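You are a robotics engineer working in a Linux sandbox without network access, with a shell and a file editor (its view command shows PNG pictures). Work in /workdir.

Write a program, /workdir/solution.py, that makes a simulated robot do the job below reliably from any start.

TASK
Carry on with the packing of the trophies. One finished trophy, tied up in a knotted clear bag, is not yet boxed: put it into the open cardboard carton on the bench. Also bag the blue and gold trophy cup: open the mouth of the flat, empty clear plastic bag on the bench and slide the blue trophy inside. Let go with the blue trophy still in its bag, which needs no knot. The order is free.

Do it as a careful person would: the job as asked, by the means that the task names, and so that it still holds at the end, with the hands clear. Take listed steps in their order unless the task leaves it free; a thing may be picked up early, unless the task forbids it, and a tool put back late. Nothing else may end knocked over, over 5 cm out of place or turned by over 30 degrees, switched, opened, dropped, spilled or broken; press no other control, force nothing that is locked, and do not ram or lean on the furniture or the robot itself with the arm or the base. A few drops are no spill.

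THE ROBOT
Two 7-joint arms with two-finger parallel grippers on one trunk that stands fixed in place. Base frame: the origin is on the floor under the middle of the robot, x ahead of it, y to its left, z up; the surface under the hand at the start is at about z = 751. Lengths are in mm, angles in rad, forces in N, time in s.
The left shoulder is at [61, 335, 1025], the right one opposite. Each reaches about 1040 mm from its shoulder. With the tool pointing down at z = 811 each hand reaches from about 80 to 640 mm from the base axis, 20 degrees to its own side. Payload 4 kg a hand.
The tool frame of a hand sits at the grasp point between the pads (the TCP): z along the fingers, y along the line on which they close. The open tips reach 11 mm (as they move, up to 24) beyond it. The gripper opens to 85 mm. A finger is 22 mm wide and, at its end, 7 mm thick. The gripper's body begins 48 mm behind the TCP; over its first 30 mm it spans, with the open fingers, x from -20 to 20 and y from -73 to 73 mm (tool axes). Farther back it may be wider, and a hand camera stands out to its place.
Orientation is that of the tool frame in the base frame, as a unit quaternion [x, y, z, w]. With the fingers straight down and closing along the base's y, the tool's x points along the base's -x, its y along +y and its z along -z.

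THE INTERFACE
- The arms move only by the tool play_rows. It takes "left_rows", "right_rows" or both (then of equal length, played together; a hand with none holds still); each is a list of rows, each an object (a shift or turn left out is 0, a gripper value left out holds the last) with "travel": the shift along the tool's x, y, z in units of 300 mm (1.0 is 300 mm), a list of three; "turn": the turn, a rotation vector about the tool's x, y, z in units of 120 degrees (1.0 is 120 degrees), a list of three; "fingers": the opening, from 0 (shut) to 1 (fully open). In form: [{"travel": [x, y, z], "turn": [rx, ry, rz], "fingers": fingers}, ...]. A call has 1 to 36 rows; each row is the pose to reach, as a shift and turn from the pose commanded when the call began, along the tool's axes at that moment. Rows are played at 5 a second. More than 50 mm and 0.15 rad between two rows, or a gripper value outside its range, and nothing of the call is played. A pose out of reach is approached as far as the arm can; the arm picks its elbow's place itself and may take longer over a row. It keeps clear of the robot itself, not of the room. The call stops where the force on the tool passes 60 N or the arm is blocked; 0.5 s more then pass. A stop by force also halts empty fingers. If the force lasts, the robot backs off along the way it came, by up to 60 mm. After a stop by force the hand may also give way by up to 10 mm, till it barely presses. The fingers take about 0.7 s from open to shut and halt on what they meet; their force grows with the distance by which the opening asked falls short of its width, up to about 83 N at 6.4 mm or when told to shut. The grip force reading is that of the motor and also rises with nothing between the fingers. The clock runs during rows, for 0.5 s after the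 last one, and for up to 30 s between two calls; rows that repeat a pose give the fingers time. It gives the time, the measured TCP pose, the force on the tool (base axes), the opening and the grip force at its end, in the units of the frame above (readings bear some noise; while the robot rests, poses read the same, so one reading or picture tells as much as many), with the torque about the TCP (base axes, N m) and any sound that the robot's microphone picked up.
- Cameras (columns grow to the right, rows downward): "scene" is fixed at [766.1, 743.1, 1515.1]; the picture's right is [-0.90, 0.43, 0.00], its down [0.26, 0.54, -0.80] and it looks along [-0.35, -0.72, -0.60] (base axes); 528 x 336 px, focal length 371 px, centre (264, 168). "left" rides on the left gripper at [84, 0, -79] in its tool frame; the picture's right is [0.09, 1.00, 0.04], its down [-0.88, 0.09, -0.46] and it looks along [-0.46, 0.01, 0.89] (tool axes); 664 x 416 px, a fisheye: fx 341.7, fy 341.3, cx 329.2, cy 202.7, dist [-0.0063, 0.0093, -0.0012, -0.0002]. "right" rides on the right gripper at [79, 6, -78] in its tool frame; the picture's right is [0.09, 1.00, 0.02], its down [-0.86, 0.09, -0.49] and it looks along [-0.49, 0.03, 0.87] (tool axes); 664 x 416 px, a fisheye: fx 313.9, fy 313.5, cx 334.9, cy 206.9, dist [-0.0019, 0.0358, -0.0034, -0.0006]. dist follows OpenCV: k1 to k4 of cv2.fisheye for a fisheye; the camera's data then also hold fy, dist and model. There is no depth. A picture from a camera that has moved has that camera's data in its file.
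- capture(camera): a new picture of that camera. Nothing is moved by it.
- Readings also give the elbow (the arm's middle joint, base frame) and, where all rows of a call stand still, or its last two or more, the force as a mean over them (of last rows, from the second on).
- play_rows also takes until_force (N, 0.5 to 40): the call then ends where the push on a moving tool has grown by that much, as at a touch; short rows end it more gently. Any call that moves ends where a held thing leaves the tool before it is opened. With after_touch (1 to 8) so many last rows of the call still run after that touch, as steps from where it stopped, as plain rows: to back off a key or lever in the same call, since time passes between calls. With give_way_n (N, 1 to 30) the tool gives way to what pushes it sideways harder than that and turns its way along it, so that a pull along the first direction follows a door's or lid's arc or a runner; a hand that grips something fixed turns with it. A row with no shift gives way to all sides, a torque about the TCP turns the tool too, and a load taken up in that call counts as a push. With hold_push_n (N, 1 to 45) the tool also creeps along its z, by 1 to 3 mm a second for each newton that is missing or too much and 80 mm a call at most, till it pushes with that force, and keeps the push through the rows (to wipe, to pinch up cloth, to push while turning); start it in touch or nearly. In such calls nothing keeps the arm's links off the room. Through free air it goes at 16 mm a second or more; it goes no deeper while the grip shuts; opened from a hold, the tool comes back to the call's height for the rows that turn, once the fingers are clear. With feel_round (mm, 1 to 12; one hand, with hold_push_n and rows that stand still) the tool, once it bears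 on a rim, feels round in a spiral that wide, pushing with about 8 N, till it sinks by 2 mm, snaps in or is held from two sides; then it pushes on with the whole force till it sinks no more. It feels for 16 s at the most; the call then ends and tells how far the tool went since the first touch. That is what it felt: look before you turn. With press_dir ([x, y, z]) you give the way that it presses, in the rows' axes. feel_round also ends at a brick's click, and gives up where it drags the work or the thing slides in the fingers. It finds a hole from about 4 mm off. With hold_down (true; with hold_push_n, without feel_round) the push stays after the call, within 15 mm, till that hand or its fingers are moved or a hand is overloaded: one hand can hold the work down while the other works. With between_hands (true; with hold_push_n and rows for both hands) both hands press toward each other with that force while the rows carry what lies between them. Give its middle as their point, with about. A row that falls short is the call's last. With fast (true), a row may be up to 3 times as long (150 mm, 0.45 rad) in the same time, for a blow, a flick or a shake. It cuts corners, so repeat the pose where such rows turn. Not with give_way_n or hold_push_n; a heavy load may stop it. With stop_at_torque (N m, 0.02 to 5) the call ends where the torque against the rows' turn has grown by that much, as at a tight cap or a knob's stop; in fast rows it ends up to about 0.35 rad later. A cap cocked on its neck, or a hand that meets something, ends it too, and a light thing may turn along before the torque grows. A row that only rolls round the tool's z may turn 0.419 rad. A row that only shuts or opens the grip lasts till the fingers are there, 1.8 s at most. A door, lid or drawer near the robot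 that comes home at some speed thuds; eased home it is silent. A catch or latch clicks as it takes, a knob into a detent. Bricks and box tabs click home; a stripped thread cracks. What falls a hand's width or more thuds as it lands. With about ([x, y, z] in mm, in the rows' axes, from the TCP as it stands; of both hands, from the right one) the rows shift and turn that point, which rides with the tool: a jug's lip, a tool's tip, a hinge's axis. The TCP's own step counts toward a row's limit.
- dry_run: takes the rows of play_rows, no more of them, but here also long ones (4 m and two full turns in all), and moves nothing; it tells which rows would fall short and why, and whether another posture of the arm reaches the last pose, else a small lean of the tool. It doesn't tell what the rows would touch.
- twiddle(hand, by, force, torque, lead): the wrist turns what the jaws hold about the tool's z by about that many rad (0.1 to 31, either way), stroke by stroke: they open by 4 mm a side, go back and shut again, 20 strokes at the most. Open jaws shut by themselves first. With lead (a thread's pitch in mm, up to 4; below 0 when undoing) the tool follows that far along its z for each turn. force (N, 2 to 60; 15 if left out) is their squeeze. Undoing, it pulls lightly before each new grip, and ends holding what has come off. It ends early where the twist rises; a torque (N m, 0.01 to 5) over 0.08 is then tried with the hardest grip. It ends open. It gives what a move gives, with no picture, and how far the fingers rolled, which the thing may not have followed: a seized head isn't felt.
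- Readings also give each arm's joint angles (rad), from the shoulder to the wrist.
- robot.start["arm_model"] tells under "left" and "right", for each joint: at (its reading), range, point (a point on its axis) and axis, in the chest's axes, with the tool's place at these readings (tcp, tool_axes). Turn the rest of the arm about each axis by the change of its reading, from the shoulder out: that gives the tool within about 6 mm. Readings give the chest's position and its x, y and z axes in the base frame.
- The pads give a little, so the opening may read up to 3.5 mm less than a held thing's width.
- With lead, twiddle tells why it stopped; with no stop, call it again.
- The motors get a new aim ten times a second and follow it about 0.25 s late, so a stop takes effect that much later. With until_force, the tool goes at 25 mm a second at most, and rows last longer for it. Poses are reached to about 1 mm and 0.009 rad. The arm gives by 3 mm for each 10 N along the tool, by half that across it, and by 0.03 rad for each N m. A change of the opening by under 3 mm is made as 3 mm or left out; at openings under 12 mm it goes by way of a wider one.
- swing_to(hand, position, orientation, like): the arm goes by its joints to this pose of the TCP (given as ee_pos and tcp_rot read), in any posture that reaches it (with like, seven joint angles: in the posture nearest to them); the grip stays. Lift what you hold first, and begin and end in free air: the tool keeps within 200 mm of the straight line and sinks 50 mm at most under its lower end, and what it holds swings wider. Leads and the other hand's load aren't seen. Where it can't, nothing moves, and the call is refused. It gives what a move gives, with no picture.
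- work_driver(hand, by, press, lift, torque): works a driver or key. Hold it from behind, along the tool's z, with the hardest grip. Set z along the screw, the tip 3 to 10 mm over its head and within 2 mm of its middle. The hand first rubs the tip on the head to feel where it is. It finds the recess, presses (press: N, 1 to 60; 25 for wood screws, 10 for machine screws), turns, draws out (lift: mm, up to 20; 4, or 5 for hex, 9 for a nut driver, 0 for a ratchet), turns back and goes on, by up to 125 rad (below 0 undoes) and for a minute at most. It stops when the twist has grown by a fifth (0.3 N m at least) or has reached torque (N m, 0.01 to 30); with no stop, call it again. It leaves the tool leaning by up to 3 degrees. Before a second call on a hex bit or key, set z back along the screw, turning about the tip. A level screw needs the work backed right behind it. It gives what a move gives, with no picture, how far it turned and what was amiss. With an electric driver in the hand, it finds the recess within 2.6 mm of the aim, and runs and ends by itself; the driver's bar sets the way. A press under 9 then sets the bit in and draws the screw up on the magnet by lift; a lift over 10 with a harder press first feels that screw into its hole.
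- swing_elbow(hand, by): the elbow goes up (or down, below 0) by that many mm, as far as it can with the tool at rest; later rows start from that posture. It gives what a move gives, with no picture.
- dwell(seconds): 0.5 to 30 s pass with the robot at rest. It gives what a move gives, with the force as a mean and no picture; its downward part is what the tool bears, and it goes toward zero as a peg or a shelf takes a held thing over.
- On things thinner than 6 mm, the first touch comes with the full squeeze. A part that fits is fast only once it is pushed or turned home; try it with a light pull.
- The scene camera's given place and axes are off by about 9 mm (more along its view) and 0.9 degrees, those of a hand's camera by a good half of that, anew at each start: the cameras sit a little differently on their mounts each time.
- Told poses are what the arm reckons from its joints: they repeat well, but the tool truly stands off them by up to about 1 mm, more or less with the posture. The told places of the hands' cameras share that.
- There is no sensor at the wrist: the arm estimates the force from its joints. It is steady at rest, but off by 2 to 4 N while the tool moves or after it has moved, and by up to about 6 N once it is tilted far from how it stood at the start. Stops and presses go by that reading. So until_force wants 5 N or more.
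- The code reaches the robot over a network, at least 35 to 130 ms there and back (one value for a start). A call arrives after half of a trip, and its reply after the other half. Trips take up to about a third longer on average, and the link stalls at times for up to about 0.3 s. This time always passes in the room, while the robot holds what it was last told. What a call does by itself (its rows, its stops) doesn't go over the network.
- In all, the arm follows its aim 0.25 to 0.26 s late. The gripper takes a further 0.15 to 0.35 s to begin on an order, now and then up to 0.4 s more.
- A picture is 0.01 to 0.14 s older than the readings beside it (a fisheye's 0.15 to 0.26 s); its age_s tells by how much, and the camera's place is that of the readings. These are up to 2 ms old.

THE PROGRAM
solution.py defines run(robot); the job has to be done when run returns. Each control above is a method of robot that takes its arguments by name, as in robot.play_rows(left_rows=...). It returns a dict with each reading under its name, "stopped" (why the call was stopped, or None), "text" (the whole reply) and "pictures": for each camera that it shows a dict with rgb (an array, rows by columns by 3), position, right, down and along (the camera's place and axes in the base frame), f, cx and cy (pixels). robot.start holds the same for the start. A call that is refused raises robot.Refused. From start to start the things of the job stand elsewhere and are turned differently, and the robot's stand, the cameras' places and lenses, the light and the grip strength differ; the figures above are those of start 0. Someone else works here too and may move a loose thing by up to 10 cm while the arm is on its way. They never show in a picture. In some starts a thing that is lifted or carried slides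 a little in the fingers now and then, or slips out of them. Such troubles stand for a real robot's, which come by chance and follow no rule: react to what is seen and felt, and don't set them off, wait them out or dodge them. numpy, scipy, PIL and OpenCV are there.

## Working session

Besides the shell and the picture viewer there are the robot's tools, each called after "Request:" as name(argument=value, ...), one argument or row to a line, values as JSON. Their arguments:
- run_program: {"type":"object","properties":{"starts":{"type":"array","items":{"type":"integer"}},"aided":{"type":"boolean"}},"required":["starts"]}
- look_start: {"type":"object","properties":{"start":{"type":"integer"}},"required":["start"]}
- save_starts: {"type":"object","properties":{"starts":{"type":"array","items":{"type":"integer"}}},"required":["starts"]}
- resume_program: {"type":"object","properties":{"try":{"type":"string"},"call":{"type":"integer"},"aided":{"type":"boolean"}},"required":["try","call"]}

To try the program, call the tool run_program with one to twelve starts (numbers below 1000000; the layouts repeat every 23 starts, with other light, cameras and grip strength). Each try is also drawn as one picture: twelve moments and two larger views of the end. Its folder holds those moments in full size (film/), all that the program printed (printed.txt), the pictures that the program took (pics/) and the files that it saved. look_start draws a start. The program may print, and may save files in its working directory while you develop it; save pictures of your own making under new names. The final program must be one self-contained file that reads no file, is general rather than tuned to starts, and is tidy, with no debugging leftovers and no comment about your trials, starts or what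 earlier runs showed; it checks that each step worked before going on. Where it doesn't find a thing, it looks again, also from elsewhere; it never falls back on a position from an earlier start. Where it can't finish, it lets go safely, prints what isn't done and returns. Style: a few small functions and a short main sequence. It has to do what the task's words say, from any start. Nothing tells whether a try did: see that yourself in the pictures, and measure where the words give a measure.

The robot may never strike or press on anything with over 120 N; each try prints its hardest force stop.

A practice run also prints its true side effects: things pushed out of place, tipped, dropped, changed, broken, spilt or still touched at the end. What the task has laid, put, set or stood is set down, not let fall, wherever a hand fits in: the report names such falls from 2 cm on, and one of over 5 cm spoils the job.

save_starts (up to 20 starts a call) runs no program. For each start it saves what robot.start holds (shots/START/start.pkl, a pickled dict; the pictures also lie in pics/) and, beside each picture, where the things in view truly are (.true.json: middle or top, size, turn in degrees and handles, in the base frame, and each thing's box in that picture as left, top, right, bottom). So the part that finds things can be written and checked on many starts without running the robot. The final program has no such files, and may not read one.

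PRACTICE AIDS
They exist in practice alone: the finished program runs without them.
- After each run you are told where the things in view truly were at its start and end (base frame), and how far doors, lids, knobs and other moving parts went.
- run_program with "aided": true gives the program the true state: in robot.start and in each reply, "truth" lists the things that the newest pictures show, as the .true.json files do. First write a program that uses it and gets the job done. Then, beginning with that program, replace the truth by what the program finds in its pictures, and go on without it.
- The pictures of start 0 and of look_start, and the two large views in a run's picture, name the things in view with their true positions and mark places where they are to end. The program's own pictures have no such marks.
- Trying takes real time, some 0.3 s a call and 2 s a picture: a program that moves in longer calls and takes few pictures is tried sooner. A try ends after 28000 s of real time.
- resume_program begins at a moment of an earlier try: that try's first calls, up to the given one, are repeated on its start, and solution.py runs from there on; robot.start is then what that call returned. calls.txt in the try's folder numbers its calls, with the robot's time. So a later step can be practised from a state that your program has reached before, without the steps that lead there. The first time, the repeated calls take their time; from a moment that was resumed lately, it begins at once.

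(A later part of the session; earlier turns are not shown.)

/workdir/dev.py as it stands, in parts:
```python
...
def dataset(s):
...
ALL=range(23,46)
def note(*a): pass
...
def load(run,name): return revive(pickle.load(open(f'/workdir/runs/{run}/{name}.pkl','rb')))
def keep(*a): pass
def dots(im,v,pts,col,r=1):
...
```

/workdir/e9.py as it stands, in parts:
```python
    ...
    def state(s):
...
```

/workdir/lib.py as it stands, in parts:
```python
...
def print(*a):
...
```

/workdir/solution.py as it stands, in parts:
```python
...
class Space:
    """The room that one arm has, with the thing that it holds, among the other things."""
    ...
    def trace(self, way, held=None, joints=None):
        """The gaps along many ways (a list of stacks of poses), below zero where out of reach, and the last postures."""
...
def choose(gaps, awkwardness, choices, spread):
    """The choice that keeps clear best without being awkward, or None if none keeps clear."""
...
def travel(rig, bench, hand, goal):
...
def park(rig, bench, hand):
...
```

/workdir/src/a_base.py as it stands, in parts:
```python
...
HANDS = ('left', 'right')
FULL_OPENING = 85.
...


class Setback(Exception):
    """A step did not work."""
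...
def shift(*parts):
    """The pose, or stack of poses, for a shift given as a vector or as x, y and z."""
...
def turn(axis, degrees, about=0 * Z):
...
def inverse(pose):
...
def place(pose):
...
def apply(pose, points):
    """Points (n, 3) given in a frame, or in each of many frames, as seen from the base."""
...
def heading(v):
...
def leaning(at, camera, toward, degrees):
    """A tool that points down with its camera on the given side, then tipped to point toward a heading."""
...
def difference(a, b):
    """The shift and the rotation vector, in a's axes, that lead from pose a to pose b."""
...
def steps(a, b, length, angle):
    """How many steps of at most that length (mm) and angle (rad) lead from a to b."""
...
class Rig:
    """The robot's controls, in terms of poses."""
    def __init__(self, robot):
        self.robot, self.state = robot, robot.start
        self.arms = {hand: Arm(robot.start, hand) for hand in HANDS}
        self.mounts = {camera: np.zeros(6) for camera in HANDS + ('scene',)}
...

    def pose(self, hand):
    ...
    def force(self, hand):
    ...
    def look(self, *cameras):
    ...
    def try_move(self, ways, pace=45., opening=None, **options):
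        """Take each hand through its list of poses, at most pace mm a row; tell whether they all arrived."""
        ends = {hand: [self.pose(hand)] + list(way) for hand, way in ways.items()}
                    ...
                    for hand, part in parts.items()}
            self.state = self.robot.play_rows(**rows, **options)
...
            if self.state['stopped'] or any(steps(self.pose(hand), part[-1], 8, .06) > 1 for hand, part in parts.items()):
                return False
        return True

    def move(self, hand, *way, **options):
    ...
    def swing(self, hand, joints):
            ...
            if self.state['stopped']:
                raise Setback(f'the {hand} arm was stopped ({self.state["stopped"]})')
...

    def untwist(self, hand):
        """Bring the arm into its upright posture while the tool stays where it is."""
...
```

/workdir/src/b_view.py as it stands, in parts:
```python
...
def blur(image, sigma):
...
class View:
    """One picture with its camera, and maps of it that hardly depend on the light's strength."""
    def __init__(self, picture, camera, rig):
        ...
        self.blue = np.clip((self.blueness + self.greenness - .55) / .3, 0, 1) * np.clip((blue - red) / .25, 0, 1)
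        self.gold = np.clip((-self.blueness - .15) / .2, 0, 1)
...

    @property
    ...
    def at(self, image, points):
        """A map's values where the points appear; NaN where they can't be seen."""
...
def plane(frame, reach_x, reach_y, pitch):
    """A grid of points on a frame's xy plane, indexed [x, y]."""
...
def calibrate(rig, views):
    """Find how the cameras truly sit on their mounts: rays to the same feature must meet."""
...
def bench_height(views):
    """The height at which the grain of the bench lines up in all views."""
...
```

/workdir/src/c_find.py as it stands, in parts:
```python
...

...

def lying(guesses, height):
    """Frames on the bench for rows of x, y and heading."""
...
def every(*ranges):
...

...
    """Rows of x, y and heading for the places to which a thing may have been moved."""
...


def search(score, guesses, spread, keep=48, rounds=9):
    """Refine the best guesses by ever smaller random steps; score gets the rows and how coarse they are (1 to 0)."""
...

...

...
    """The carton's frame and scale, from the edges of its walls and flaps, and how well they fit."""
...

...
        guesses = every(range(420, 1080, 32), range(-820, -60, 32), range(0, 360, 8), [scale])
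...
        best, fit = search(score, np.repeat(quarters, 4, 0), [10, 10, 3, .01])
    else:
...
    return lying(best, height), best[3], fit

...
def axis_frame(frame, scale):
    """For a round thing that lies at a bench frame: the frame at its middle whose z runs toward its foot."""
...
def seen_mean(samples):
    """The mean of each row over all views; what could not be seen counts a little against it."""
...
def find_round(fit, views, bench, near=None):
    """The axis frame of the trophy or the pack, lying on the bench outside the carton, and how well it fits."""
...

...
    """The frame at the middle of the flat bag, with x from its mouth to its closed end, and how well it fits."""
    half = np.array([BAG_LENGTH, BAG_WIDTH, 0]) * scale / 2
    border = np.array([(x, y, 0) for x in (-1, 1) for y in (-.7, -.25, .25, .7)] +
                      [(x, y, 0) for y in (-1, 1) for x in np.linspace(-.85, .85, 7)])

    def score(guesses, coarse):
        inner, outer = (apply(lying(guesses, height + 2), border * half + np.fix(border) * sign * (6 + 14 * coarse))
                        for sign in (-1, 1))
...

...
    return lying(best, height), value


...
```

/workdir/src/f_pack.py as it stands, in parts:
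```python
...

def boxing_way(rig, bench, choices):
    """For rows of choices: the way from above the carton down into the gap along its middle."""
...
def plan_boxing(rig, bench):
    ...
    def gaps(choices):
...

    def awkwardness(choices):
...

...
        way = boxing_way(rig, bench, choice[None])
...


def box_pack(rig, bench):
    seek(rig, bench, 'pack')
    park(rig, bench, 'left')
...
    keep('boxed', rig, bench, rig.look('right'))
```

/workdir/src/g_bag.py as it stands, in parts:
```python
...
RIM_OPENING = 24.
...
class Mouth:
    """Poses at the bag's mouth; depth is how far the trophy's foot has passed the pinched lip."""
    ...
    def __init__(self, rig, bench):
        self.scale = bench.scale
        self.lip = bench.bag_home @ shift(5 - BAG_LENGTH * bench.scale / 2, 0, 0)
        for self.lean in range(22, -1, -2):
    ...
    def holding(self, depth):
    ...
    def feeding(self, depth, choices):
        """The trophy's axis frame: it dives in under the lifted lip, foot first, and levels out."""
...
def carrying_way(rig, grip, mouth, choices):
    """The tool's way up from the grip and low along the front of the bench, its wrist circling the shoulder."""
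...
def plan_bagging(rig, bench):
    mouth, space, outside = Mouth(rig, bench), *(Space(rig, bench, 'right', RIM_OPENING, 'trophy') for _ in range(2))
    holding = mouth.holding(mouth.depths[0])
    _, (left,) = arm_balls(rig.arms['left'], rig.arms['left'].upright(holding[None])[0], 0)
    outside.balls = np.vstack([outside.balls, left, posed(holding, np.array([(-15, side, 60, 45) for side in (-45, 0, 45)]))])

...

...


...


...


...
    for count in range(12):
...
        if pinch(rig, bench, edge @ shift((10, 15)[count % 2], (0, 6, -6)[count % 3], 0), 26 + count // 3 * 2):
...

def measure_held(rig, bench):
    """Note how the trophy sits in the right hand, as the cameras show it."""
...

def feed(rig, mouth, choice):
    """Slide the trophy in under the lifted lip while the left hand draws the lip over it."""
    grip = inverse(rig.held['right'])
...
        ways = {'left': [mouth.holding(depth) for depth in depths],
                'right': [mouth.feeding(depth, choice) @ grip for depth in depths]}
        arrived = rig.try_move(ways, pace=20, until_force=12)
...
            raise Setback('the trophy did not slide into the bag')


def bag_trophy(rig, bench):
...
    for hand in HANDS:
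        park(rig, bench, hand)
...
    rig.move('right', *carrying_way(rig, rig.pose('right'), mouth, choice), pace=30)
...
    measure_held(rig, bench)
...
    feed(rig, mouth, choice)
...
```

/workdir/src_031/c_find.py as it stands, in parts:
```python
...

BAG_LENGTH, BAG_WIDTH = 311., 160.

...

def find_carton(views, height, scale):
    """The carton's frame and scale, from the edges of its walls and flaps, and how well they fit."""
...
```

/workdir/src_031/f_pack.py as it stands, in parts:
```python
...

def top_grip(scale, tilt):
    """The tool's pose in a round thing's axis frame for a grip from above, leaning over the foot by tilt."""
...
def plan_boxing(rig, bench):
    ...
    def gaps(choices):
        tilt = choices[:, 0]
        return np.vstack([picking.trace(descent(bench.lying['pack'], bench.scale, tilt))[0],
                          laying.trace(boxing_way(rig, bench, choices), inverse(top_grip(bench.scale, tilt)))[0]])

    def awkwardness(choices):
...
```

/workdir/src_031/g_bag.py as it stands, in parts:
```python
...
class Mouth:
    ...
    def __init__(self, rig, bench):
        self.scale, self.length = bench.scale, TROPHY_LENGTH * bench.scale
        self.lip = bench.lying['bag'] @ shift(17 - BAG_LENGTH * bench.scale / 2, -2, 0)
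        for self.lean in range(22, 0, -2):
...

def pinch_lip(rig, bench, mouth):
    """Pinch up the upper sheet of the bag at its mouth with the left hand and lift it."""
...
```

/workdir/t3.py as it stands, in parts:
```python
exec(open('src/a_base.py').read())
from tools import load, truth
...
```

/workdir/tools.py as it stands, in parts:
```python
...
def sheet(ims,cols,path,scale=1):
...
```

View /workdir/v/s.png

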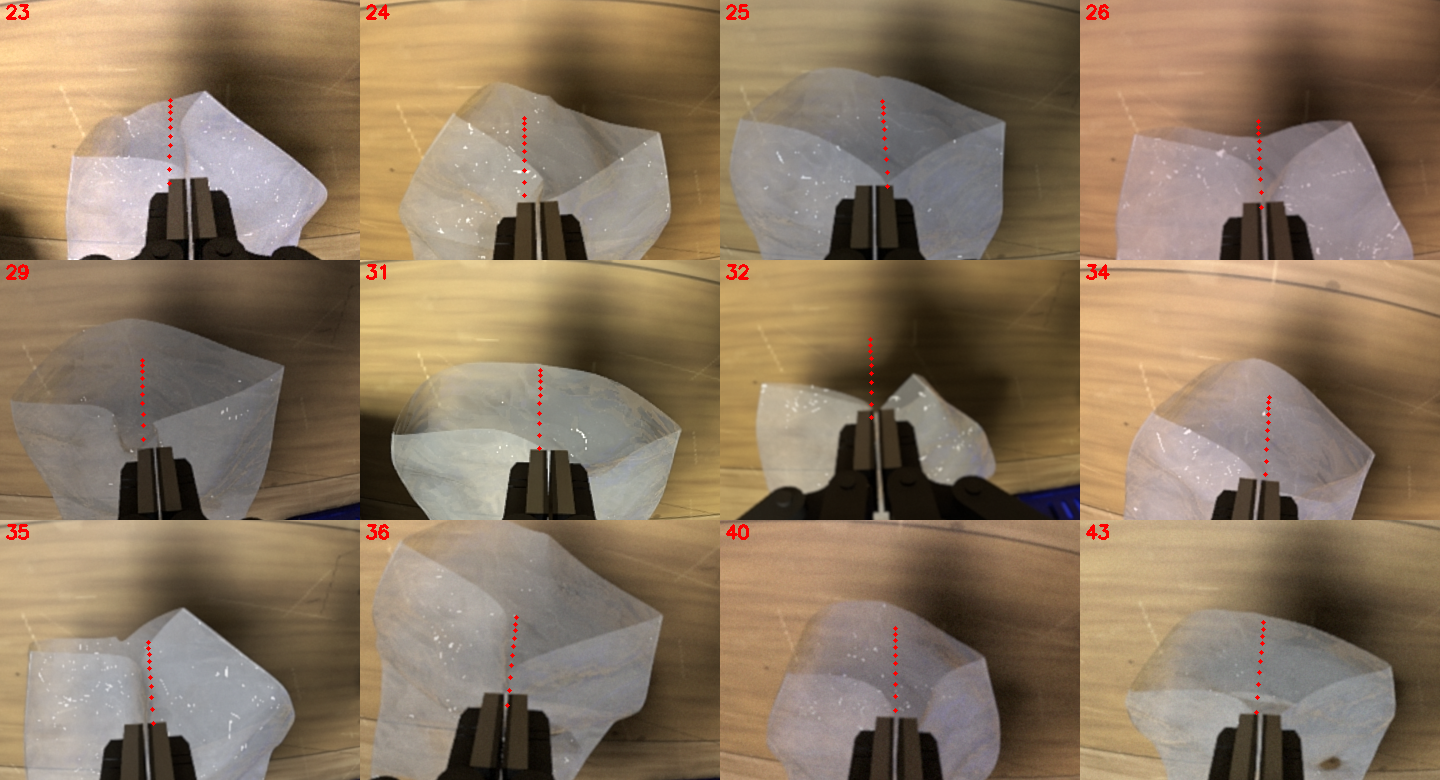

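```bash
cd /workdir && python - <<'E'
import re
def sub(f,a,b,n=1):
    s=open(f).read(); assert a in s,(f,a); open(f,'w').write(s.replace(a,b,n))
f='src/a_base.py'
sub(f,"        self.held = dict.fromkeys(HANDS)\n","        self.held = dict.fromkeys(HANDS)  # the held thing's frame in the tool frame\n        self.trails = {}  # for a hand that holds something: its poses since it took it\n")
sub(f,"""            self.state = self.robot.play_rows(**rows, **options)
""","""            self.state = self.robot.play_rows(**rows, **options)
            for hand, part in parts.items():
                reached = np.linalg.norm(place(part - self.pose(hand)), axis=1).argmin()
                self.trails.get(hand, []).extend(part[:reached + 1])
""")
sub(f,"""({self.state["stopped"]})')

    def untwist""","""({self.state["stopped"]})')
            self.trails.get(hand, []).append(pose)

    def untwist""")
f='src/b_view.py'
sub(f,"        self.gold = np.clip((-self.blueness - .15) / .2, 0, 1)\n","        self.gold = np.clip((-self.blueness - .15) / .2, 0, 1)\n        self.film = (self.blueness + self.greenness) * (1 - self.blue)\n")
f='src/c_find.py'
sub(f,"def search(score","""def around(frame, pitch, *others):
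    \"\"\"Rows of x, y and heading for the places to which a thing may have been moved.\"\"\"
    return every(*(middle + np.arange(-5, 6) * pitch for middle in frame[:2, 3]),
                 heading(frame[:3, 0]) + np.arange(-24, 25, 8), *others)


def search(score""")
sub(f,"def find_carton(views, height, scale):","def find_carton(views, height, scale, near=None):")
sub(f,"""    guesses = every(range(420, 1080, 32), range(-820, -60, 32), range(0, 360, 8), [scale])
    best, fit = search(score, guesses, [16, 16, 4, .01])
    quarters = best + np.outer(range(0, 360, 90), [0, 0, 1, 0])
    best, fit = search(score, np.repeat(quarters, 4, 0), [10, 10, 3, .01])
""","""    if near is None:
        guesses = every(range(420, 1080, 32), range(-820, -60, 32), range(0, 360, 8), [scale])
        quarters = search(score, guesses, [16, 16, 4, .01])[0] + np.outer(range(0, 360, 90), [0, 0, 1, 0])
        best, fit = search(score, np.repeat(quarters, 4, 0), [10, 10, 3, .01])
    else:
        best, fit = search(score, around(near, 22, [scale]), [12, 12, 4, 0])
""")
s=open(f).read(); a=s.index('def find_bag')
open(f,'w').write(s[:a]+'''def find_bag(views, height, scale, near=None):
    """The frame at the middle of the flat bag, with x from its mouth to its closed end, and how well it fits."""
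    half = np.array([BAG_LENGTH, BAG_WIDTH, 0]) * scale / 2
    border = np.array([(x, y, 0) for x in (-1, 1) for y in (-.7, -.25, .25, .7)] +
                      [(x, y, 0) for y in (-1, 1) for x in np.linspace(-.85, .85, 7)])

    def score(guesses, coarse):
        inner, outer = (apply(lying(guesses, height + 2), border * half + np.fix(border) * sign * (6 + 14 * coarse))
                        for sign in (-1, 1))
        films = [(view, blur(view.film, 2 + 4 * coarse)) for view in views]
        return seen_mean([np.tanh((view.at(film, inner) - view.at(film, outer)) / .2) for view, film in films])

    guesses = every(range(440, 1000, 22), range(-350, 450, 22), range(-48, 49, 8)) if near is None else around(near, 22)
    best, value = search(score, guesses, [9, 9, 3])
    return lying(best, height), value


def front_edge(view, bag, scale):
    """The frame at the middle of the edge of the bag's mouth, which may bulge or be drawn askew."""
    mouth, film = bag @ shift(-BAG_LENGTH * scale / 2, 0, 0), blur(view.film, 2)
    across = np.nan_to_num(view.at(film, plane(mouth @ shift(30, 0, 3), 10, 110, 1))).mean(0) > .2
    mouth = mouth @ shift(0, np.sum(np.flatnonzero(across) - 110) / max(across.sum(), 1), 0)
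    along = np.nan_to_num(view.at(film, plane(mouth @ shift(3 * Z), 45, 10, 1))).mean(1)
    return mouth @ shift(np.argmax(along[8:] - along[:-8]) - 41, 0, 0)
''')
E
cat > src/e_look.py <<'E'


# ---------------------------------------------------------------- looking

# For the left and the right hand: x, y, the camera's side, and toward where and how far the tool leans.
STATIONS = (((360, 220, 180, 0, 0), (360, -220, 180, 0, 0)), ((430, 300, 270, 0, 15), (390, -250, 170, -10, 30)),
            ((480, 90, 310, 310, 65), (390, -420, 90, 0, 30)), ((480, 150, 0, 0, 28), (380, -540, 15, 15, 65)))
LEAST_FIT = {'pack': .55, 'trophy': .38, 'bag': .35, 'carton': .15}


def find(name, views, bench, near=None):
    """Note where the pack, the trophy or the bag lies, or forget it; tell whether the views show it."""
    if name == 'bag':
        frame, fit = find_bag(views, bench.height, bench.scale, near)
    else:
        frame, fit = find_round(pack_fit if name == 'pack' else trophy_fit, views, bench, near)
    note('find', name, round(fit, 2), place(frame).round() if near is None else difference(near, frame)[0].round())
    if near is not None: keep('near_' + name, views, bench, near, frame)  # DEBUG
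    bench.lying.pop(name, None)
    if fit > LEAST_FIT[name] * (1 if near is None else .7):
        bench.lying[name] = frame
    return name in bench.lying


def look_again(rig, bench, hand, name):
    """Where a thing lies now, as one hand sees it."""
    if not find(name, rig.look(hand), bench, bench.lying[name]):
        raise Setback(f'the {name} is no longer where it was')
    return bench.lying[name]


def station_poses(station, height):
    return {hand: [leaning([x, y, height], *angles)] for hand, (x, y, *angles) in zip(HANDS, station)}


def tour(rig, height, order=1):
    """The views of the bench by the left and by the right hand from all stations."""
    views = []
    for station in STATIONS[::order]:
        rig.try_move(station_poses(station, height), opening=0.)
        views.append(rig.look(*HANDS))
    return zip(*views[::order])


def spot(name, left, right, bench):
    """Look for a thing in the views of a tour, first in those that face its usual part of the bench."""
    groups = {'bag': (left[0], left[3], right[1]), 'pack': (left[0], left[1], left[3]),
              'trophy': (left[0], left[2], right[0])}
    return any(find(name, views, bench) for views in (groups.pop(name), *groups.values()))


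def survey(rig):
    """Measure the bench and find the things on it."""
    first = [View(picture, camera, rig) for camera, picture in rig.state['pictures'].items()]
    overhead = min(rig.pose(hand)[2, 3] for hand in HANDS) + 30
    rig.try_move(station_poses(STATIONS[0], overhead), opening=0.)
    for hand in HANDS:
        rig.untwist(hand)
    for order, rise in (1, 0), (-1, 40), (1, 70):
        (left, right), scene = tour(rig, overhead + rise, order), rig.look('scene')
        calibrate(rig, [*first, *left, *right, *scene])
        height = bench_height([view for view in first if view.camera in HANDS] + [*left, *right])
        carton, scale, fit = find_carton([left[2], *right[1:], *scene], height, height / BENCH_HEIGHT)
        note('carton', round(fit, 2), place(carton).round(1), round(scale, 3))
        bench = SimpleNamespace(height=height, scale=scale, overhead=overhead, carton=carton, lying={}, pinched=False)
        for name in ('bag', 'pack', 'trophy'):
            spot(name, left, right, bench)
        if fit > LEAST_FIT['carton'] and 'bag' in bench.lying:
            bench.work = bench.bag_home = bench.lying['bag']
            return bench
    raise Setback('the carton or the bag is not to be seen')


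def seek(rig, bench, *names):
    """Make sure that these things' places are known; tour the bench again for those that are not."""
    if all(name in bench.lying for name in names):
        return
    bench.overhead += 15
    for hand, (pose,) in station_poses(STATIONS[0], bench.overhead).items():
        travel(rig, bench, hand, pose)
    left, right = tour(rig, bench.overhead)
    for name in names:
        if name not in bench.lying and not spot(name, left, right, bench):
            raise Setback(f'the {name} is not to be seen on the bench')


# ---------------------------------------------------------------- taking and setting down

def try_grip(rig, bench, hand, name, way_to, opening):
    """Go along the way to a thing, looking again at both stops on it, and grip it; tell whether that worked."""
    before = bench.lying[name]
    rig.grip(hand, opening)
    travel(rig, bench, hand, way_to(before)[0])
    from_above = look_again(rig, bench, hand, name)
    if steps(before, from_above, 30, .25) > 1:
        return False
    rig.move(hand, way_to(from_above)[1], pace=25)
    thing = look_again(rig, bench, hand, name)
    if steps(from_above, thing, 30, .25) == 1:
        thing = thing @ shift(difference(thing, from_above)[0] * Z)
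        rig.move(hand, way_to(thing)[1])
        if rig.try_move({hand: way_to(thing)[2:]}, pace=10, until_force=8) and rig.grip(hand, 0, 3) > opening / 2 - 9:
            note('held', rig.opening(hand), rig.state[hand + '_finger_force'])
            del bench.lying[name]
            rig.held[hand], rig.trails[hand] = inverse(rig.pose(hand)) @ thing, [rig.pose(hand)]
            return True
        note('grip failed', rig.state['stopped'], rig.opening(hand))
        rig.grip(hand, opening)
        rig.move(hand, way_to(thing)[1], pace=25)
    rig.move(hand, way_to(from_above)[0], pace=25)
    return False


def take(rig, bench, hand, name, plan, way, opening):
    """Plan a grip on a thing and take it, anew if it was moved or missed; return the plan's choice."""
    for _ in range(3):
        choice = plan(rig, bench)
        if choice is None:
            raise Setback(f'the {name} lies where the {hand} hand cannot take it')
        if try_grip(rig, bench, hand, name, lambda thing: way(thing, bench.scale, choice), opening):
            return choice
    raise Setback(f'the grip on the {name} failed')


def release(rig, hand, *way_out):
    rig.grip(hand, min(max(rig.opening(hand) + 12, 22), FULL_OPENING))
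    rig.held[hand] = None
    rig.trails.pop(hand, None)
    rig.move(hand, *way_out, pace=15)


def let_go(rig, bench):
    """Take whatever a hand still holds back the way it came and set it down; then park both hands."""
    for hand in HANDS[::-1]:
        trail = rig.trails.pop(hand, None)
        if trail and rig.opening(hand) > EMPTY:
            rig.try_move({hand: trail[:2:-1]}, pace=30)
            rig.try_move({hand: [shift(2 * Z) @ trail[0]]}, pace=10, until_force=6)
            release(rig, hand, rig.pose(hand) @ shift(-60 * Z))
        rig.held[hand] = None
        rig.try_move({hand: [shift(max(bench.height + 150 - rig.pose(hand)[2, 3], 0) * Z) @ rig.pose(hand)]})
    for hand in HANDS:
        park(rig, bench, hand)


def top_grip(scale, tilt):
    """The tool's pose in a round thing's axis frame for a grip from above, leaning over the foot by tilt."""
    return shift(9 * scale, 0, 42 * scale) @ turn(Y, -84 - tilt) @ turn(Z, 180)


def descent(thing, scale, choices):
    """The way down to a grip from above; it begins where the camera sees the whole thing."""
    tilt = choices.T[0]
    grip = thing @ top_grip(scale, tilt)
    return [shift(130 * Z) @ thing @ top_grip(scale, np.maximum(tilt, 30)), shift(25 * Z) @ grip @ shift(-45 * Z), grip]


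def carry_over(rig, bench, hand, choice, goal):
    """Lift a thing that is held from above and bring the hand to a pose."""
    rig.move(hand, descent(rig.pose(hand) @ rig.held[hand], bench.scale, choice)[0], pace=20)
    travel(rig, bench, hand, goal)
    if rig.opening(hand) < 10:
        raise Setback(f'the {hand} hand has lost what it held')


def set_down(rig, bench, hand, way):
    above, low, laid = way
    rig.move(hand, low, pace=25)
    rig.try_move({hand: [laid]}, pace=10, until_force=6)
    note('laid', (place(rig.pose(hand) @ rig.held[hand])[2] - bench.height) / bench.scale, rig.force(hand), rig.opening(hand), rig.state['stopped'])
    release(rig, hand, low)
    rig.move(hand, above, pace=30)


def relay(rig, bench, name):
    """Move the pack or the trophy to the free place before the bag, where the right hand can take it well."""
    aside, yaw = (20, -90) if name == 'pack' else (-60, 85)

    def laying(choices):
        frame = bench.work @ shift(-283 * bench.scale, aside + choices.T[1], 0) @ turn(Z, yaw + choices.T[2])
        return descent(axis_frame(frame, bench.scale), bench.scale, choices)

    def plan(*_):
        space = Space(rig, bench, hand, FULL_OPENING, name)
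        return choose(lambda rows: np.vstack([space.trace(descent(bench.lying[name], bench.scale, rows))[0],
                                              space.trace(laying(rows))[0]]),
                      lambda rows: rows / [25, 15, 8], every([0, 15, 30], [0], [0]), [5, 10, 5])

    for hand in HANDS:
        park(rig, bench, hand)
    for hand in HANDS[::1 if name == 'pack' else -1]:
        if plan() is not None:
            break
    choice = take(rig, bench, hand, name, plan, descent, FULL_OPENING)
    way, held = laying(choice), rig.held[hand]
    carry_over(rig, bench, hand, choice, way[0])
    set_down(rig, bench, hand, way)
    bench.lying[name] = way[2] @ held
    look_again(rig, bench, hand, name)
    park(rig, bench, hand)
E
python - <<'E'
s=open('src/f_pack.py').read()
a=s.index('def top_grip'); b=s.index('def boxing_way'); s=s[:a]+s[b:]
s=s.replace("""        tilt = choices[:, 0]
        return np.vstack([picking.trace(descent(bench.lying['pack'], bench.scale, tilt))[0],
                          laying.trace(boxing_way(rig, bench, choices), inverse(top_grip(bench.scale, tilt)))[0]])
""","""        held = inverse(top_grip(bench.scale, choices[:, 0]))
        return np.vstack([picking.trace(descent(bench.lying['pack'], bench.scale, choices))[0],
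                          laying.trace(boxing_way(rig, bench, choices), held)[0]])
""")
s=s[:s.index('def box_pack')]+'''def follow_carton(rig, bench, choice):
    """Look at the carton from above it, and go along if it has been moved."""
    views = rig.look('right', 'scene')
    carton, _, fit = find_carton(views, bench.height, bench.scale, bench.carton)
    note('carton again', round(fit, 2), difference(bench.carton, carton)[0].round())
    keep('above', rig, bench, views)
    if fit > LEAST_FIT['carton'] and steps(bench.carton, carton, 18, .1) > 1:
        bench.carton = carton
        way = boxing_way(rig, bench, choice[None])
        if Space(rig, bench, 'right').trace(way, rig.held['right'])[0].min() < 0:
            raise Setback('the carton was moved')
        travel(rig, bench, 'right', way[0][0])


def box_pack(rig, bench):
    seek(rig, bench, 'pack')
    park(rig, bench, 'left')
    if plan_boxing(rig, bench) is None:
        relay(rig, bench, 'pack')
    choice = take(rig, bench, 'right', 'pack', plan_boxing, descent, FULL_OPENING)
    carry_over(rig, bench, 'right', choice, boxing_way(rig, bench, choice)[0])
    follow_carton(rig, bench, choice)
    set_down(rig, bench, 'right', boxing_way(rig, bench, choice))
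    keep('boxed', rig, bench, rig.look('right'))
'''
open('src/f_pack.py','w').write(s)

s=open('src/g_bag.py').read()
s=s.replace("self.lip = bench.lying['bag'] @","self.lip = bench.bag_home @").replace("space, around = ","space, outside = ").replace("around.","outside.")
a=s.index('def pinch_lip'); b=s.index('def measure_held'); c=s.index('def feed(')
s=s[:a]+'''def look_at_mouth(rig, bench):
    """The frame at the edge of the bag's mouth, as the left hand sees it from above."""
    travel(rig, bench, 'left', bench.lying['bag'] @ leaning([35 - BAG_LENGTH * bench.scale / 2, 0, 130], 185, 0, 4))
    view, = rig.look('left')
    if not find('bag', [view], bench, bench.lying['bag']):
        raise Setback('the bag is no longer where it was')
    if not bench.pinched:
        bench.bag_home = bench.lying['bag']
    return front_edge(view, bench.lying['bag'], bench.scale)


def pinch(rig, bench, spot, spread):
    """Press the left fingertips on the film and draw them together; tell whether they caught it."""
    tool = spot @ leaning(0 * Z, 185, 0, 0)
    rig.move('left', shift(50 * Z) @ tool, pace=30, opening=spread)
    rig.move('left', shift(27 * Z) @ tool)
    bench.pinched = True
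    rig.grip('left', spread, 4, hold_push_n=8)
    for opening in (14, 0):
        rig.grip('left', opening, hold_push_n=8)
    rig.trails['left'] = [shift(32 * Z) @ tool]
    o = rig.opening('left')  # DEBUG
    rig.try_move({'left': [shift(55 * Z) @ tool]}, pace=12)
    note('pinch', spread, place(inverse(bench.bag_home) @ spot)[:2].round() + [round(BAG_LENGTH * bench.scale / 2), 0], o, rig.opening('left'))
    return rig.opening('left') > EMPTY


def film_before_fingers(rig, drops, sides):
    """The share of some points before the left fingertips, so far down and aside, at which film is seen."""
    view, = rig.look('left')
    points = apply(rig.pose('left'), every([10], sides, np.add(drops, 24)))
    keep('mouth', [view], rig.pose('left'), rig.pose('right'))
    return np.mean(view.at(blur(view.film, 2), points) > .17)


def open_mouth(rig, bench):
    """Pinch up the edge of the upper sheet and lift it; a narrow pinch is tried first, as it makes no pleat."""
    for attempt in range(12):
        edge = look_at_mouth(rig, bench)
        if pinch(rig, bench, edge @ shift((10, 15)[attempt % 2], (0, 6, -6)[attempt % 3], 0), 26 + attempt // 3 * 2):
            mouth = Mouth(rig, bench)
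            lifted = rig.try_move({'left': [mouth.holding(mouth.depths[0])]}, pace=12)
            if lifted and film_before_fingers(rig, range(30, 90, 10), (-10, 0, 10)) > .9 and rig.opening('left') > EMPTY:
                return mouth
            note('mouth not open', lifted, rig.opening('left'))
            rig.try_move({'left': rig.trails['left'][:1]}, pace=15)
        release(rig, 'left', shift(30 * Z) @ rig.pose('left'))
    raise Setback('the mouth of the bag did not open')


'''+s[b:c]+'''def feed(rig, mouth, choice):
    """Slide the trophy in under the lifted lip while the left hand draws the lip over it."""
    grip = inverse(rig.held['right'])
    for depths in np.split(mouth.depths, 4):
        ways = {'left': [mouth.holding(depth) for depth in depths],
                'right': [mouth.feeding(depth, choice) @ grip for depth in depths]}
        arrived = rig.try_move(ways, pace=20, until_force=12)
        note('feed', depths[-1].round(), arrived, rig.state['stopped'], *[(rig.opening(h), rig.force(h).round().tolist()) for h in HANDS], film_before_fingers(rig, range(30, 70, 10), (-50, 50)))
        if not arrived or rig.opening('left') <= EMPTY:
            raise Setback('the trophy did not slide into the bag')


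def bag_trophy(rig, bench):
    seek(rig, bench, 'trophy', 'bag')
    for hand in HANDS:
        park(rig, bench, hand)
    if plan_bagging(rig, bench) is None:
        relay(rig, bench, 'trophy')
    keep('state', rig, bench)
    mouth = open_mouth(rig, bench)
    choice = take(rig, bench, 'right', 'trophy', plan_bagging, rim_way, RIM_OPENING)
    rig.move('right', *carrying_way(rig, rig.pose('right'), mouth, choice), pace=30)
    rig.move('right', mouth.feeding(mouth.depths[0], choice) @ inverse(rig.held['right']), pace=20)
    measure_held(rig, bench)
    keep('ready', rig, bench, choice, mouth)
    feed(rig, mouth, choice)
    keep('fed', rig, bench, choice, mouth)
    release(rig, 'right', rig.pose('right') @ shift(-110 * Z))
    keep('left_holding', rig.look(*HANDS), mouth)
    release(rig, 'left', shift(100 * Z) @ rig.pose('left'))
    rig.move('left', mouth.lip @ leaning([110, 0, 220], 185, 0, 15))
    keep('final', rig.look(*HANDS), mouth, choice)
'''
open('src/g_bag.py','w').write(s)
s=open('src/a_base.py').read(); open('src/a_base.py','w').write(s.replace("FULL_OPENING = 85.\n","FULL_OPENING = 85.\nEMPTY = .5  # shut fingers that read no more than this hold nothing\n"))
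s=open('src/c_find.py').read(); open('src/c_find.py','w').write(s.replace("BAG_LENGTH, BAG_WIDTH = 311., 160.","BENCH_HEIGHT, BAG_LENGTH, BAG_WIDTH = 756., 311., 160."))
E
cat > src/h_main.py <<'E'


# ---------------------------------------------------------------- the job

def attempt(rig, step, *arguments):
    """Run a step and tell whether it worked."""
    try:
        step(rig, *arguments)
    except (Setback, rig.robot.Refused) as trouble:
        print('Setback:', trouble)
        note('SETBACK', trouble, rig.state['time'])
        return False
    return True


def run(robot):
    rig = Rig(robot)
    try:
        bench = survey(rig)
    except (Setback, robot.Refused) as trouble:
        print('Not done: the pack is not boxed and the trophy is not bagged;', trouble)
        return
    for step, missing in (box_pack, 'the pack is not boxed'), (bag_trophy, 'the trophy is not bagged'):
        for _ in range(3):
            if attempt(rig, step, bench):
                break
            attempt(rig, let_go, bench)
        else:
            print('Not done:', missing)
E
sed -i 's/for attempt in range(12)/for count in range(12)/; s/\[attempt % 2\]/[count % 2]/; s/\[attempt % 3\]/[count % 3]/; s/26 + attempt/26 + count/' src/g_bag.py
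: > e0.py; python mk.py e0.py; python -m pyflakes solution.py 2>&1 | head; python - <<'E'
from dev import *
for r in ('024_start23','024_start30','025_start23','025_start24'):
    try: rig,B,views=load(r,'above1')
    except Exception as e: print(r,e); continue
    t=time.time()
    for off in (0,80):
        c,_,fit=find_carton(views,B.height,B.scale,shift(off,-off/2,0)@B.carton); print(r,round(fit,2),difference(B.carton,c),round(time.time()-t,1))
(v,),m,B=load('032_start23','flat1'); b,fit=find_bag([v],B.height,B.scale,B.lying['bag']); print(fit,difference(B.lying['bag'],b),place(inverse(b)@front_edge(v,b,B.scale)))
out=[]
for s in ALL:
    rig,views,tr=dataset(s); L=[x for x in views if x.camera=='left'][1:]; R=[x for x in views if x.camera=='right'][1:]
    b,fit=find_bag([L[0],L[3],R[1]],tr['zt'],tr['k']); out.append((s,round(float(fit),2),round(float(np.linalg.norm(place(b)-tr['bag'].mean(0))))))
print(out)
E
```

```text
python3.13: No module named pyflakes
024_start23 [Errno 2] No such file or directory: '/workdir/runs/024_start23/above1.pkl'
024_start30 [Errno 2] No such file or directory: '/workdir/runs/024_start30/above1.pkl'
025_start23 0.27 (array([-2.12,  1.42,  0.  ]), array([0.  , 0.  , 0.01])) 0.5
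025_start23 0.26 (array([-1.43,  1.39,  0.  ]), array([0.  , 0.  , 0.01])) 0.9
025_start24 0.35 (array([-3.16,  3.44,  0.  ]), array([ 0.  ,  0.  , -0.01])) 0.4
025_start24 0.35 (array([-3.31,  3.28,  0.  ]), array([ 0.  ,  0.  , -0.01])) 0.9
0.7508632659912108 (array([ 1.35, -1.74,  0.  ]), array([ 0.  ,  0.  , -0.01])) [-159.51   -2.5     0.  ]
[(23, 0.81, 6), (24, 0.74, 8), (25, 0.73, 8), (26, 0.73, 7), (27, 0.57, 9), (28, 0.73, 8), (29, 0.67, 8), (30, 0.69, 9), (31, 0.71, 8), (32, 0.77, 6), (33, 0.71, 8), (34, 0.74, 9), (35, 0.73, 6), (36, 0.76, 6), (37, 0.74, 8), (38, 0.74, 9), (39, 0.76, 8), (40, 0.77, 6), (41, 0.63, 8), (42, 0.69, 8), (43, 0.69, 6), (44, 0.71, 7), (45, 0.75, 8)]
```

Request:
run_program(
  starts=[69,73,76,81],
)

```text
start 69: the program ran to its end; ended at 326 s after 172 calls; force stops 1, the hardest at 109 N; side effects: bag was pushed out of place; stock cup lies mostly off the cloth; picture: runs/035_start69/film.png
truly, at the start (base frame, mm): knotted trophy pack middle [365.0, 289.0, 775.0], turned 3.0 degrees; packing carton middle [704.0, -302.0, 822.0], turned -83.0 degrees; trophy cup middle [398.0, -217.0, 783.0], turned 86.0 degrees; clear plastic bag middle [660.0, 24.0, 753.0]; packing carton near flap middle [512.0, -327.0, 944.0], turned to 140.1 degrees (shut 0.0, open 140.0); packing carton left flap middle [680.0, -119.0, 953.0], turned to 125.0 degrees (shut 0.0, open 125.0); trophy cup middle [585.0, 314.0, 783.0], turned -104.0 degrees; trophy lid middle [626.0, -193.0, 794.0], turned -67.0 degrees; bagged trophy middle [640.0, -308.0, 788.0]; trophy cup middle [641.0, -311.0, 790.0], turned -67.0 degrees; packing carton right flap middle [724.0, -462.0, 963.0], turned to 104.0 degrees (shut 0.0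, open 110.0)
truly, at the end (base frame, mm): knotted trophy pack middle [701.0, -311.0, 781.0], turned -167.0 degrees; packing carton middle [704.0, -302.0, 822.0], turned -83.0 degrees; trophy cup middle [398.0, -217.0, 783.0], turned 86.0 degrees; clear plastic bag middle [592.0, 45.0, 759.0]; packing carton near flap middle [512.0, -327.0, 944.0], turned to 140.2 degrees (shut 0.0, open 140.0); trophy lid middle [563.0, 563.0, 767.0], turned -8.0 degrees; packing carton right flap middle [724.0, -462.0, 963.0], turned to 104.0 degrees (shut 0.0, open 110.0)
truly, parts that move: packing carton near flap turns from 0 (shut) to 140 (open) degrees: 140.1 at the start, 140.1 to 140.2 on the way, 140.2 at the end; packing carton left flap turns from 0 (shut) to 125 (open) degrees: 125 at the start, 125 to 125.1 on the way, 125.1 at the end; packing carton right flap turns from 0 (shut) to 110 (open) degrees: 104 at the start, 104 to 104 on the way, 104 at the end; packing carton rear flap turns from 0 (shut) to 110 (open) degrees: 96 at the start, 96 to 96 on the way, 96 at the end
Setback: the left arm has no clear way
Setback: the left arm has no clear way
Setback: the left arm has no clear way
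Not done: the trophy is not bagged

start 73: the program ran to its end; ended at 442 s after 235 calls; force stops 0; side effects: bag was pushed out of place; stock cup lies mostly off the cloth; picture: runs/035_start73/film.png
truly, at the start (base frame, mm): knotted trophy pack middle [559.0, 423.0, 859.0], turned 10.0 degrees; packing carton middle [931.0, -489.0, 911.0], turned -113.0 degrees; trophy cup middle [509.0, -110.0, 869.0], turned 66.0 degrees; clear plastic bag middle [839.0, 147.0, 836.0]
truly, at the end (base frame, mm): knotted trophy pack middle [563.0, 427.0, 859.0], turned 14.0 degrees; packing carton middle [931.0, -489.0, 911.0], turned -113.0 degrees; trophy cup middle [499.0, -109.0, 869.0], turned 90.0 degrees; clear plastic bag middle [790.0, 132.0, 847.0]
truly, parts that move: packing carton near flap turns from 0 (shut) to 140 (open) degrees: 140.1 at the start, 140.1 to 140.1 on the way, 140.1 at the end; packing carton right flap turns from 0 (shut) to 110 (open) degrees: 104 at the start, 104 to 104 on the way, 104 at the end; packing carton left flap turns from 0 (shut) to 125 (open) degrees: 125 at the start, 125 to 125 on the way, 125 at the end; packing carton rear flap turns from 0 (shut) to 110 (open) degrees: 96 at the start, 96 to 96 on the way, 96 at the end
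Setback: the grip on the pack failed
Setback: the grip on the pack failed
Setback: the grip on the pack failed
Not done: the pack is not boxed
Setback: the trophy did not slide into the bag
Setback: the left arm has no clear way
Setback: the left arm has no clear way
Not done: the trophy is not bagged

start 76: the program ran to its end; ended at 599 s after 314 calls; force stops 0; side effects: bag was pushed out of place; stock cup lies mostly off the cloth; picture: runs/035_start76/film.png
truly, at the start (base frame, mm): knotted trophy pack middle [342.0, 310.0, 880.0], turned 17.0 degrees; packing carton middle [579.0, -646.0, 934.0], turned -88.0 degrees; trophy cup middle [321.0, -281.0, 890.0], turned 68.0 degrees; clear plastic bag middle [650.0, 2.0, 856.0]; packing carton left flap middle [572.0, -436.0, 1082.0], turned to 125.1 degrees (shut 0.0, open 125.0); packing carton near flap middle [359.0, -653.0, 1073.0], turned to 140.2 degrees (shut 0.0, open 140.0); trophy cup middle [554.0, 328.0, 890.0], turned -83.0 degrees
truly, at the end (base frame, mm): knotted trophy pack middle [575.0, -666.0, 895.0], turned -172.0 degrees; packing carton middle [579.0, -646.0, 934.0], turned -88.0 degrees; trophy cup middle [324.0, -42.0, 890.0], turned 94.0 degrees; clear plastic bag middle [575.0, 9.0, 866.0]; packing carton near flap middle [359.0, -653.0, 1072.0], turned to 140.3 degrees (shut 0.0, open 140.0); packing carton left flap middle [572.0, -436.0, 1082.0], turned to 125.2 degrees (shut 0.0, open 125.0); trophy lid middle [492.0, -514.0, 902.0], turned -69.0 degrees; bagged trophy middle [495.0, -647.0, 893.0]; trophy cup middle [501.0, -648.0, 897.0], turned -69.0 degrees; packing carton right flap middle [585.0, -829.0, 1094.0], turned to 104.1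 degrees (shut 0.0, open 110.0)
truly, parts that move: packing carton left flap turns from 0 (shut) to 125 (open) degrees: 125.1 at the start, 125.1 to 125.2 on the way, 125.2 at the end; packing carton near flap turns from 0 (shut) to 140 (open) degrees: 140.2 at the start, 140.2 to 140.3 on the way, 140.3 at the end; packing carton rear flap turns from 0 (shut) to 110 (open) degrees: 96 at the start, 96 to 96 on the way, 96 at the end; packing carton right flap turns from 0 (shut) to 110 (open) degrees: 104 at the start, 104 to 104.1 on the way, 104.1 at the end
Setback: the trophy lies where the right hand cannot take it
Setback: the trophy lies where the right hand cannot take it
Setback: the trophy lies where the right hand cannot take it
Not done: the trophy is not bagged

start 81: the program ran to its end; ended at 632 s after 372 calls; force stops 0; side effects: bag was pushed out of place; stock cup lies mostly off the cloth; picture: runs/035_start81/film.png
truly, at the start (base frame, mm): knotted trophy pack middle [321.0, 331.0, 764.0], turned 28.0 degrees; packing carton middle [789.0, -457.0, 810.0], turned 5.0 degrees; trophy cup middle [394.0, -156.0, 772.0], turned 97.0 degrees; clear plastic bag middle [638.0, 126.0, 743.0]; packing carton left flap middle [610.0, -471.0, 937.0], turned to 125.1 degrees (shut 0.0, open 125.0); packing carton rear flap middle [778.0, -314.0, 953.0], turned to 96.0 degrees (shut 0.0, open 110.0); trophy cup middle [514.0, 391.0, 772.0], turned -74.0 degrees
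truly, at the end (base frame, mm): knotted trophy pack middle [807.0, -462.0, 769.0], turned -80.0 degrees; packing carton middle [790.0, -457.0, 810.0], turned 5.0 degrees; trophy cup middle [387.0, -137.0, 772.0], turned 79.0 degrees; clear plastic bag middle [510.0, 96.0, 754.0]; packing carton left flap middle [610.0, -471.0, 937.0], turned to 125.3 degrees (shut 0.0, open 125.0); trophy lid middle [478.0, 589.0, 756.0], turned 16.0 degrees; trophy lid middle [457.0, 663.0, 756.0], turned 16.0 degrees; trophy cup middle [514.0, 391.0, 772.0], turned -74.0 degrees; lid tray middle [505.0, 637.0, 752.0], turned 16.0 degrees; trophy lid middle [553.0, 610.0, 756.0], turned 16.0 degrees
truly, parts that move: packing carton left flap turns from 0 (shut) to 125 (open) degrees: 125.1 at the start, 125.1 to 125.3 on the way, 125.3 at the end; packing carton rear flap turns from 0 (shut) to 110 (open) degrees: 96 at the start, 96 to 96 on the way, 96 at the end; packing carton near flap turns from 0 (shut) to 140 (open) degrees: 140.3 at the start, 140.3 to 140.4 on the way, 140.4 at the end; packing carton right flap turns from 0 (shut) to 110 (open) degrees: 104 at the start, 104 to 104.1 on the way, 104.1 at the end
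Setback: the trophy did not slide into the bag
Setback: the mouth of the bag did not open
Setback: the left arm has no clear way
Not done: the trophy is not bagged
```

```bash
cd /workdir && cat > lg.sh <<'E'
for d in runs/$1*; do echo "== $d"; grep -v -E "kept|^[0-9]+ choice" $d/log.txt | grep -E "${2:-.}" | cut -d' ' -f2- | sed 's/  */ /g; s/\. / /g; s/\.\]/]/g; s/\.0\b//g; s/\[ /[/g' | cut -c1-${3:-130} | tr '\n' ';'; echo; done
E
bash lg.sh 035
```

```text
== runs/035_start69
carton 0.38 [705.5 -302.2 751.9] 1.002;find bag 0.82 [656 24 752];find pack 0.88 [359 286 778];find trophy 0.57 [397 -218 778];find pack 1 [0 -4 5];find pack 0.87 [1 2 7];held 50.8 93.2;carton again 0.2 [0 1 0];laid 34.58324935780796 [1.6 2.2 2.1] 50.8 None;find bag 0.77 [0 6 0];pinch 26 [6 -2] 0 0;find bag 0.74 [-8 5 0];pinch 26 [8 2] 0 0;find bag 0.69 [-10 -2 0];pinch 26 [-3 -11] 0 0;find bag 0.55 [2 11 0];pinch 28 [1 -3] 0.3 0.3;find bag 0.55 [-5 -17 0];pinch 28 [-9 23] 0 0;find bag 0.52 [10 38 0];pinch 28 [-16 -14] 0 0;find bag 0.57 [-31 -15 0];pinch 30 [-16 15] 1.7 1.7;mouth not open True 1.7;find bag 0.41 [8 -36 0];pinch 30 [0 54] 0 0;SETBACK the left arm has no clear way 286.9;SETBACK the left arm has no clear way 298.1;SETBACK the left arm has no clear way 312.9;
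== runs/035_start73
carton 0.35 [933.9 -492.2 833.7] 1.092;find bag 0.57 [832 151 834];find pack 0.76 [550 420 862];find trophy 0.59 [507 -110 862];find pack 0.91 [0 -7 4];find pack 0.43 [-13 12 -124];find pack 0.56 [-15 0 -140];find pack 0.54 [16 13 155];SETBACK the grip on the pack failed 108.4;find pack 0.6 [-18 -7 -171];find pack 0.45 [18 -13 167];find pack 0.62 [-17 -9 -159];SETBACK the grip on the pack failed 132.7;find pack 0.56 [17 -3 160];find pack 0.57 [-16 4 -152];find pack 0.48 [16 19 155];SETBACK the grip on the pack failed 161;find bag 0.71 [1 -3 0];pinch 26 [7 -3] 0 0;find bag 0.7 [-9 14 0];pinch 26 [6 -2] 0 0;find bag 0.65 [-10 -15 0];pinch 26 [-2 -13] 1.7 1.7;find trophy 0.45 [-0 2 -2];find trophy 0.52 [2 -1 18];held 7.6 63.6;in hand [10.91 0.83 8.39 -0.92 -9.81] 0.32219674085672506 foot moves [[-29.19 4.62 14.23]];feed 7 True None (1.7, [0, 0, -2]) (6.9, [-1, 1, -3]) 1;feed 85 True None (1.7, [1, 0, -2]) (6.9, [-4, -0, -2]) 0.125;feed 163 True None (1.7, [3, -0, -3]) (6.9, [-5, 1, -4]) 0;feed 241 False stopped in row 5 (right hand): the force on the tool changed by as much as was asked; the commanded pose now lies o;SETBACK the trophy did not slide into the bag 286.8;find trophy 0.59 [498 -110 862];find bag 0.36 [27 -12 0];pinch 26 [14 10] 0 0;SETBACK the left arm has no clear way 418.9;SETBACK the left arm has no clear way 428.6;
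== runs/035_start76
carton 0.34 [579.8 -648 854.5] 1.132;find bag 0.76 [647 3 854];find pack 0.81 [336 306 884];find trophy 0.62 [321 -280 884];find pack 0.91 [2 -2 17];find pack 0.79 [-1 -2 -13];held 56.9 47.4;carton again 0.32 [-8 1 0];laid 40.08560991659742 [-1.1 0.1 0.1] 55.9 stopped in row 8 (right hand): the force on the tool changed by as much as was asked; t; 30 30 30 30 30 30];find trophy 0.62 [0 0 1];find trophy 0.31 [-0 -3 -0];held 38.4 51.6;laid 26.066914500680365 [-0.8 -0.6 0.6] 38.4 stopped in row 8 (right hand): the force on the tool changed by as much as was asked;;find trophy 0.55 [3 -0 -0];find bag 0.73 [-1 3 0];pinch 26 [6 -3] 0 0;find bag 0.71 [-11 20 0];pinch 26 [5 3] 1.7 1.7;SETBACK the trophy lies where the right hand cannot take it 239.1;find trophy 0.59 [-0 -0 -0];find trophy 0.3 [0 -8 1];held 38.9 54.5;laid 26.165156830131966 [-0.1 0.1 -0.1] 38.4 stopped in row 7 (right hand): the force on the tool changed by as much as was asked;;find trophy 0.58 [3 3 -1];find bag 0.52 [-8 -6 0];pinch 26 [-6 12] 0.7 0.7;mouth not open True 0.7;find bag 0.44 [12 2 0];pinch 26 [-2 15] 1.7 1.7; 11 14];SETBACK the trophy lies where the right hand cannot take it 389.3; 30 30 30];find trophy 0.58 [0 -1 0];find trophy 0.3 [-0 -2 -0];held 38.4 51.9;laid 26.200100721480396 [-0.3 -0.1 -0.1] 38.4 stopped in row 8 (right hand): the force on the tool changed by as much as was asked;find trophy 0.56 [3 0 -0];find bag 0.55 [-13 0 0];pinch 26 [-15 20] 1.2 1.2;mouth not open True 1.2;find bag 0.53 [-0 -15 0];pinch 26 [-14 23] 1.7 1.7;mouth not open True 1.7;find bag 0.52 [2 -12 0];pinch 26 [-21 16] 1.7 1.7;mouth not open True 1.7;find bag 0.49 [31 37 0];pinch 28 [15 -10] 1.7 1.7; 15];SETBACK the trophy lies where the right hand cannot take it 576;
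== runs/035_start81
carton 0.44 [789.3 -458.1 740.4] 0.972;find bag 0.79 [633 126 740];find pack 0.83 [314 326 766];find trophy 0.65 [393 -157 766];find pack 0.99 [2 -4 14];find pack 0.88 [-1 -1 -7];held 53.7 28.9;carton again 0.28 [-0 1 0];laid 38.09763432392079 [-0.7 -0.2 5.8] 48.9 None;find bag 0.77 [-0 5 0];pinch 26 [6 -2] 1.2 0;find bag 0.77 [-5 -2 0];pinch 26 [9 5] 1.5 1.5;find trophy 0.49 [-0 8 -1];find trophy 0.55 [0 -8 0];held 6.3 31.5;in hand [5.07 -8.11 5.65 -1.61 -15.69] 0.30113185448019936 foot moves [[-51.99 -2.23 10.57]];feed 11 True None (1.5, [-0, -0, 1]) (4.5, [-0, -0, 4]) 0;feed 92 True None (1.5, [0, 1, 0]) (4.5, [2, 0, 3]) 0;feed 174 False stopped in row 9 (right hand): the force on the tool changed by as much as was asked; the commanded pose now lies o;SETBACK the trophy did not slide into the bag 219.6;find trophy 0.66 [386 -138 766];find bag 0.51 [20 16 0];pinch 26 [2 -2] 1.5 1.5;mouth not open True 1.5;find bag 0.61 [-16 -2 0];pinch 26 [0 26] 0 0;find bag 0.57 [-4 -2 0];pinch 26 [-12 27] 1.5 1.5;mouth not open True 1.5;find bag 0.45 [2 -25 0];pinch 28 [2 30] 1.5 1.5;mouth not open True 1.5;find bag 0.53 [5 31 0];pinch 28 [-17 10] 0.3 0;find bag 0.57 [-5 -5 0];pinch 28 [-12 12] 1.5 1.5;mouth not open True 1.5;find bag 0.56 [-5 -28 0];pinch 30 [-18 16] 2.1 2.1;mouth not open True 2.1;find bag 0.58 [-7 20 0];pinch 30 [-24 9] 1.5 1.5;mouth not open True 1.5;find bag 0.56 [-1 3 0];pinch 30 [-29 12] 1.5 1.5;mouth not open True 1.5;find bag 0.57 [-7 18 0];pinch 32 [-24 1] 1.5 1.5;mouth not open True 1.5;find bag 0.55 [3 -33 0];pinch 32 [-24 13] 1.5 1.5;mouth not open True 1.5;find bag 0.56 [-6 -3 0];pinch 32 [-25 0] 2.4 2.1;mouth not open True 2.1;SETBACK the mouth of the bag did not open 562.6;find bag 0.5 [-5 -40 0];pinch 26 [-22 10] 1.5 1.5;mouth not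 open True 1.5;find bag 0.48 [-5 -13 0];pinch 26 [-12 18] 1.5 1.5;mouth not open True 1.5;SETBACK the left arm has no clear way 624.1;
```

```bash
cd /workdir; cat runs/035_start69/printed.txt | cut -c1-400; grep -v -E "play_rows$|swing_to$|dwell$|capture$" runs/035_start69/calls.txt | head; tail -22 runs/035_start69/calls.txt | tr '\n' ';'; ls runs/035_start69/film; python - <<'E'
from dev import *
ims=[]
for i in range(1,9):
    (v,),B,near,fr=load('035_start69',f'near_bag{i}'); im=v.rgb.copy(); e=front_edge(v,fr,B.scale)
    dots(im,v,apply(fr,every([-155,155],[-80,80],[0])*B.scale),(0,255,0),3); dots(im,v,place(e),(255,0,0),3); ims.append(im[20:330,170:530])
sheet(ims,4,'v/s.png',1)
E
```

```text
Setback: the left arm has no clear way
Setback: the left arm has no clear way
Setback: the left arm has no clear way
Not done: the trophy is not bagged
151 281.0 s play_rows;152 282.9 s play_rows;153 284.3 s play_rows;154 285.7 s play_rows;155 286.9 s play_rows;156 289.3 s play_rows;157 290.3 s play_rows;158 293.0 s swing_to;159 294.8 s swing_to;160 295.8 s swing_to;161 297.4 s swing_to;162 298.1 s swing_to;163 308.8 s play_rows;164 309.6 s play_rows;165 310.4 s swing_to;166 311.2 s swing_to;167 312.0 s swing_to;168 312.9 s swing_to;169 323.5 s play_rows;170 324.3 s play_rows;171 325.1 s swing_to;172 325.9 s swing_to;00_0s.png
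01_18s.png
02_49s.png
03_72s.png
04_89s.png
05_106s.png
06_141s.png
07_169s.png
08_199s.png
09_236s.png
10_293s.png
11_326s.png
```

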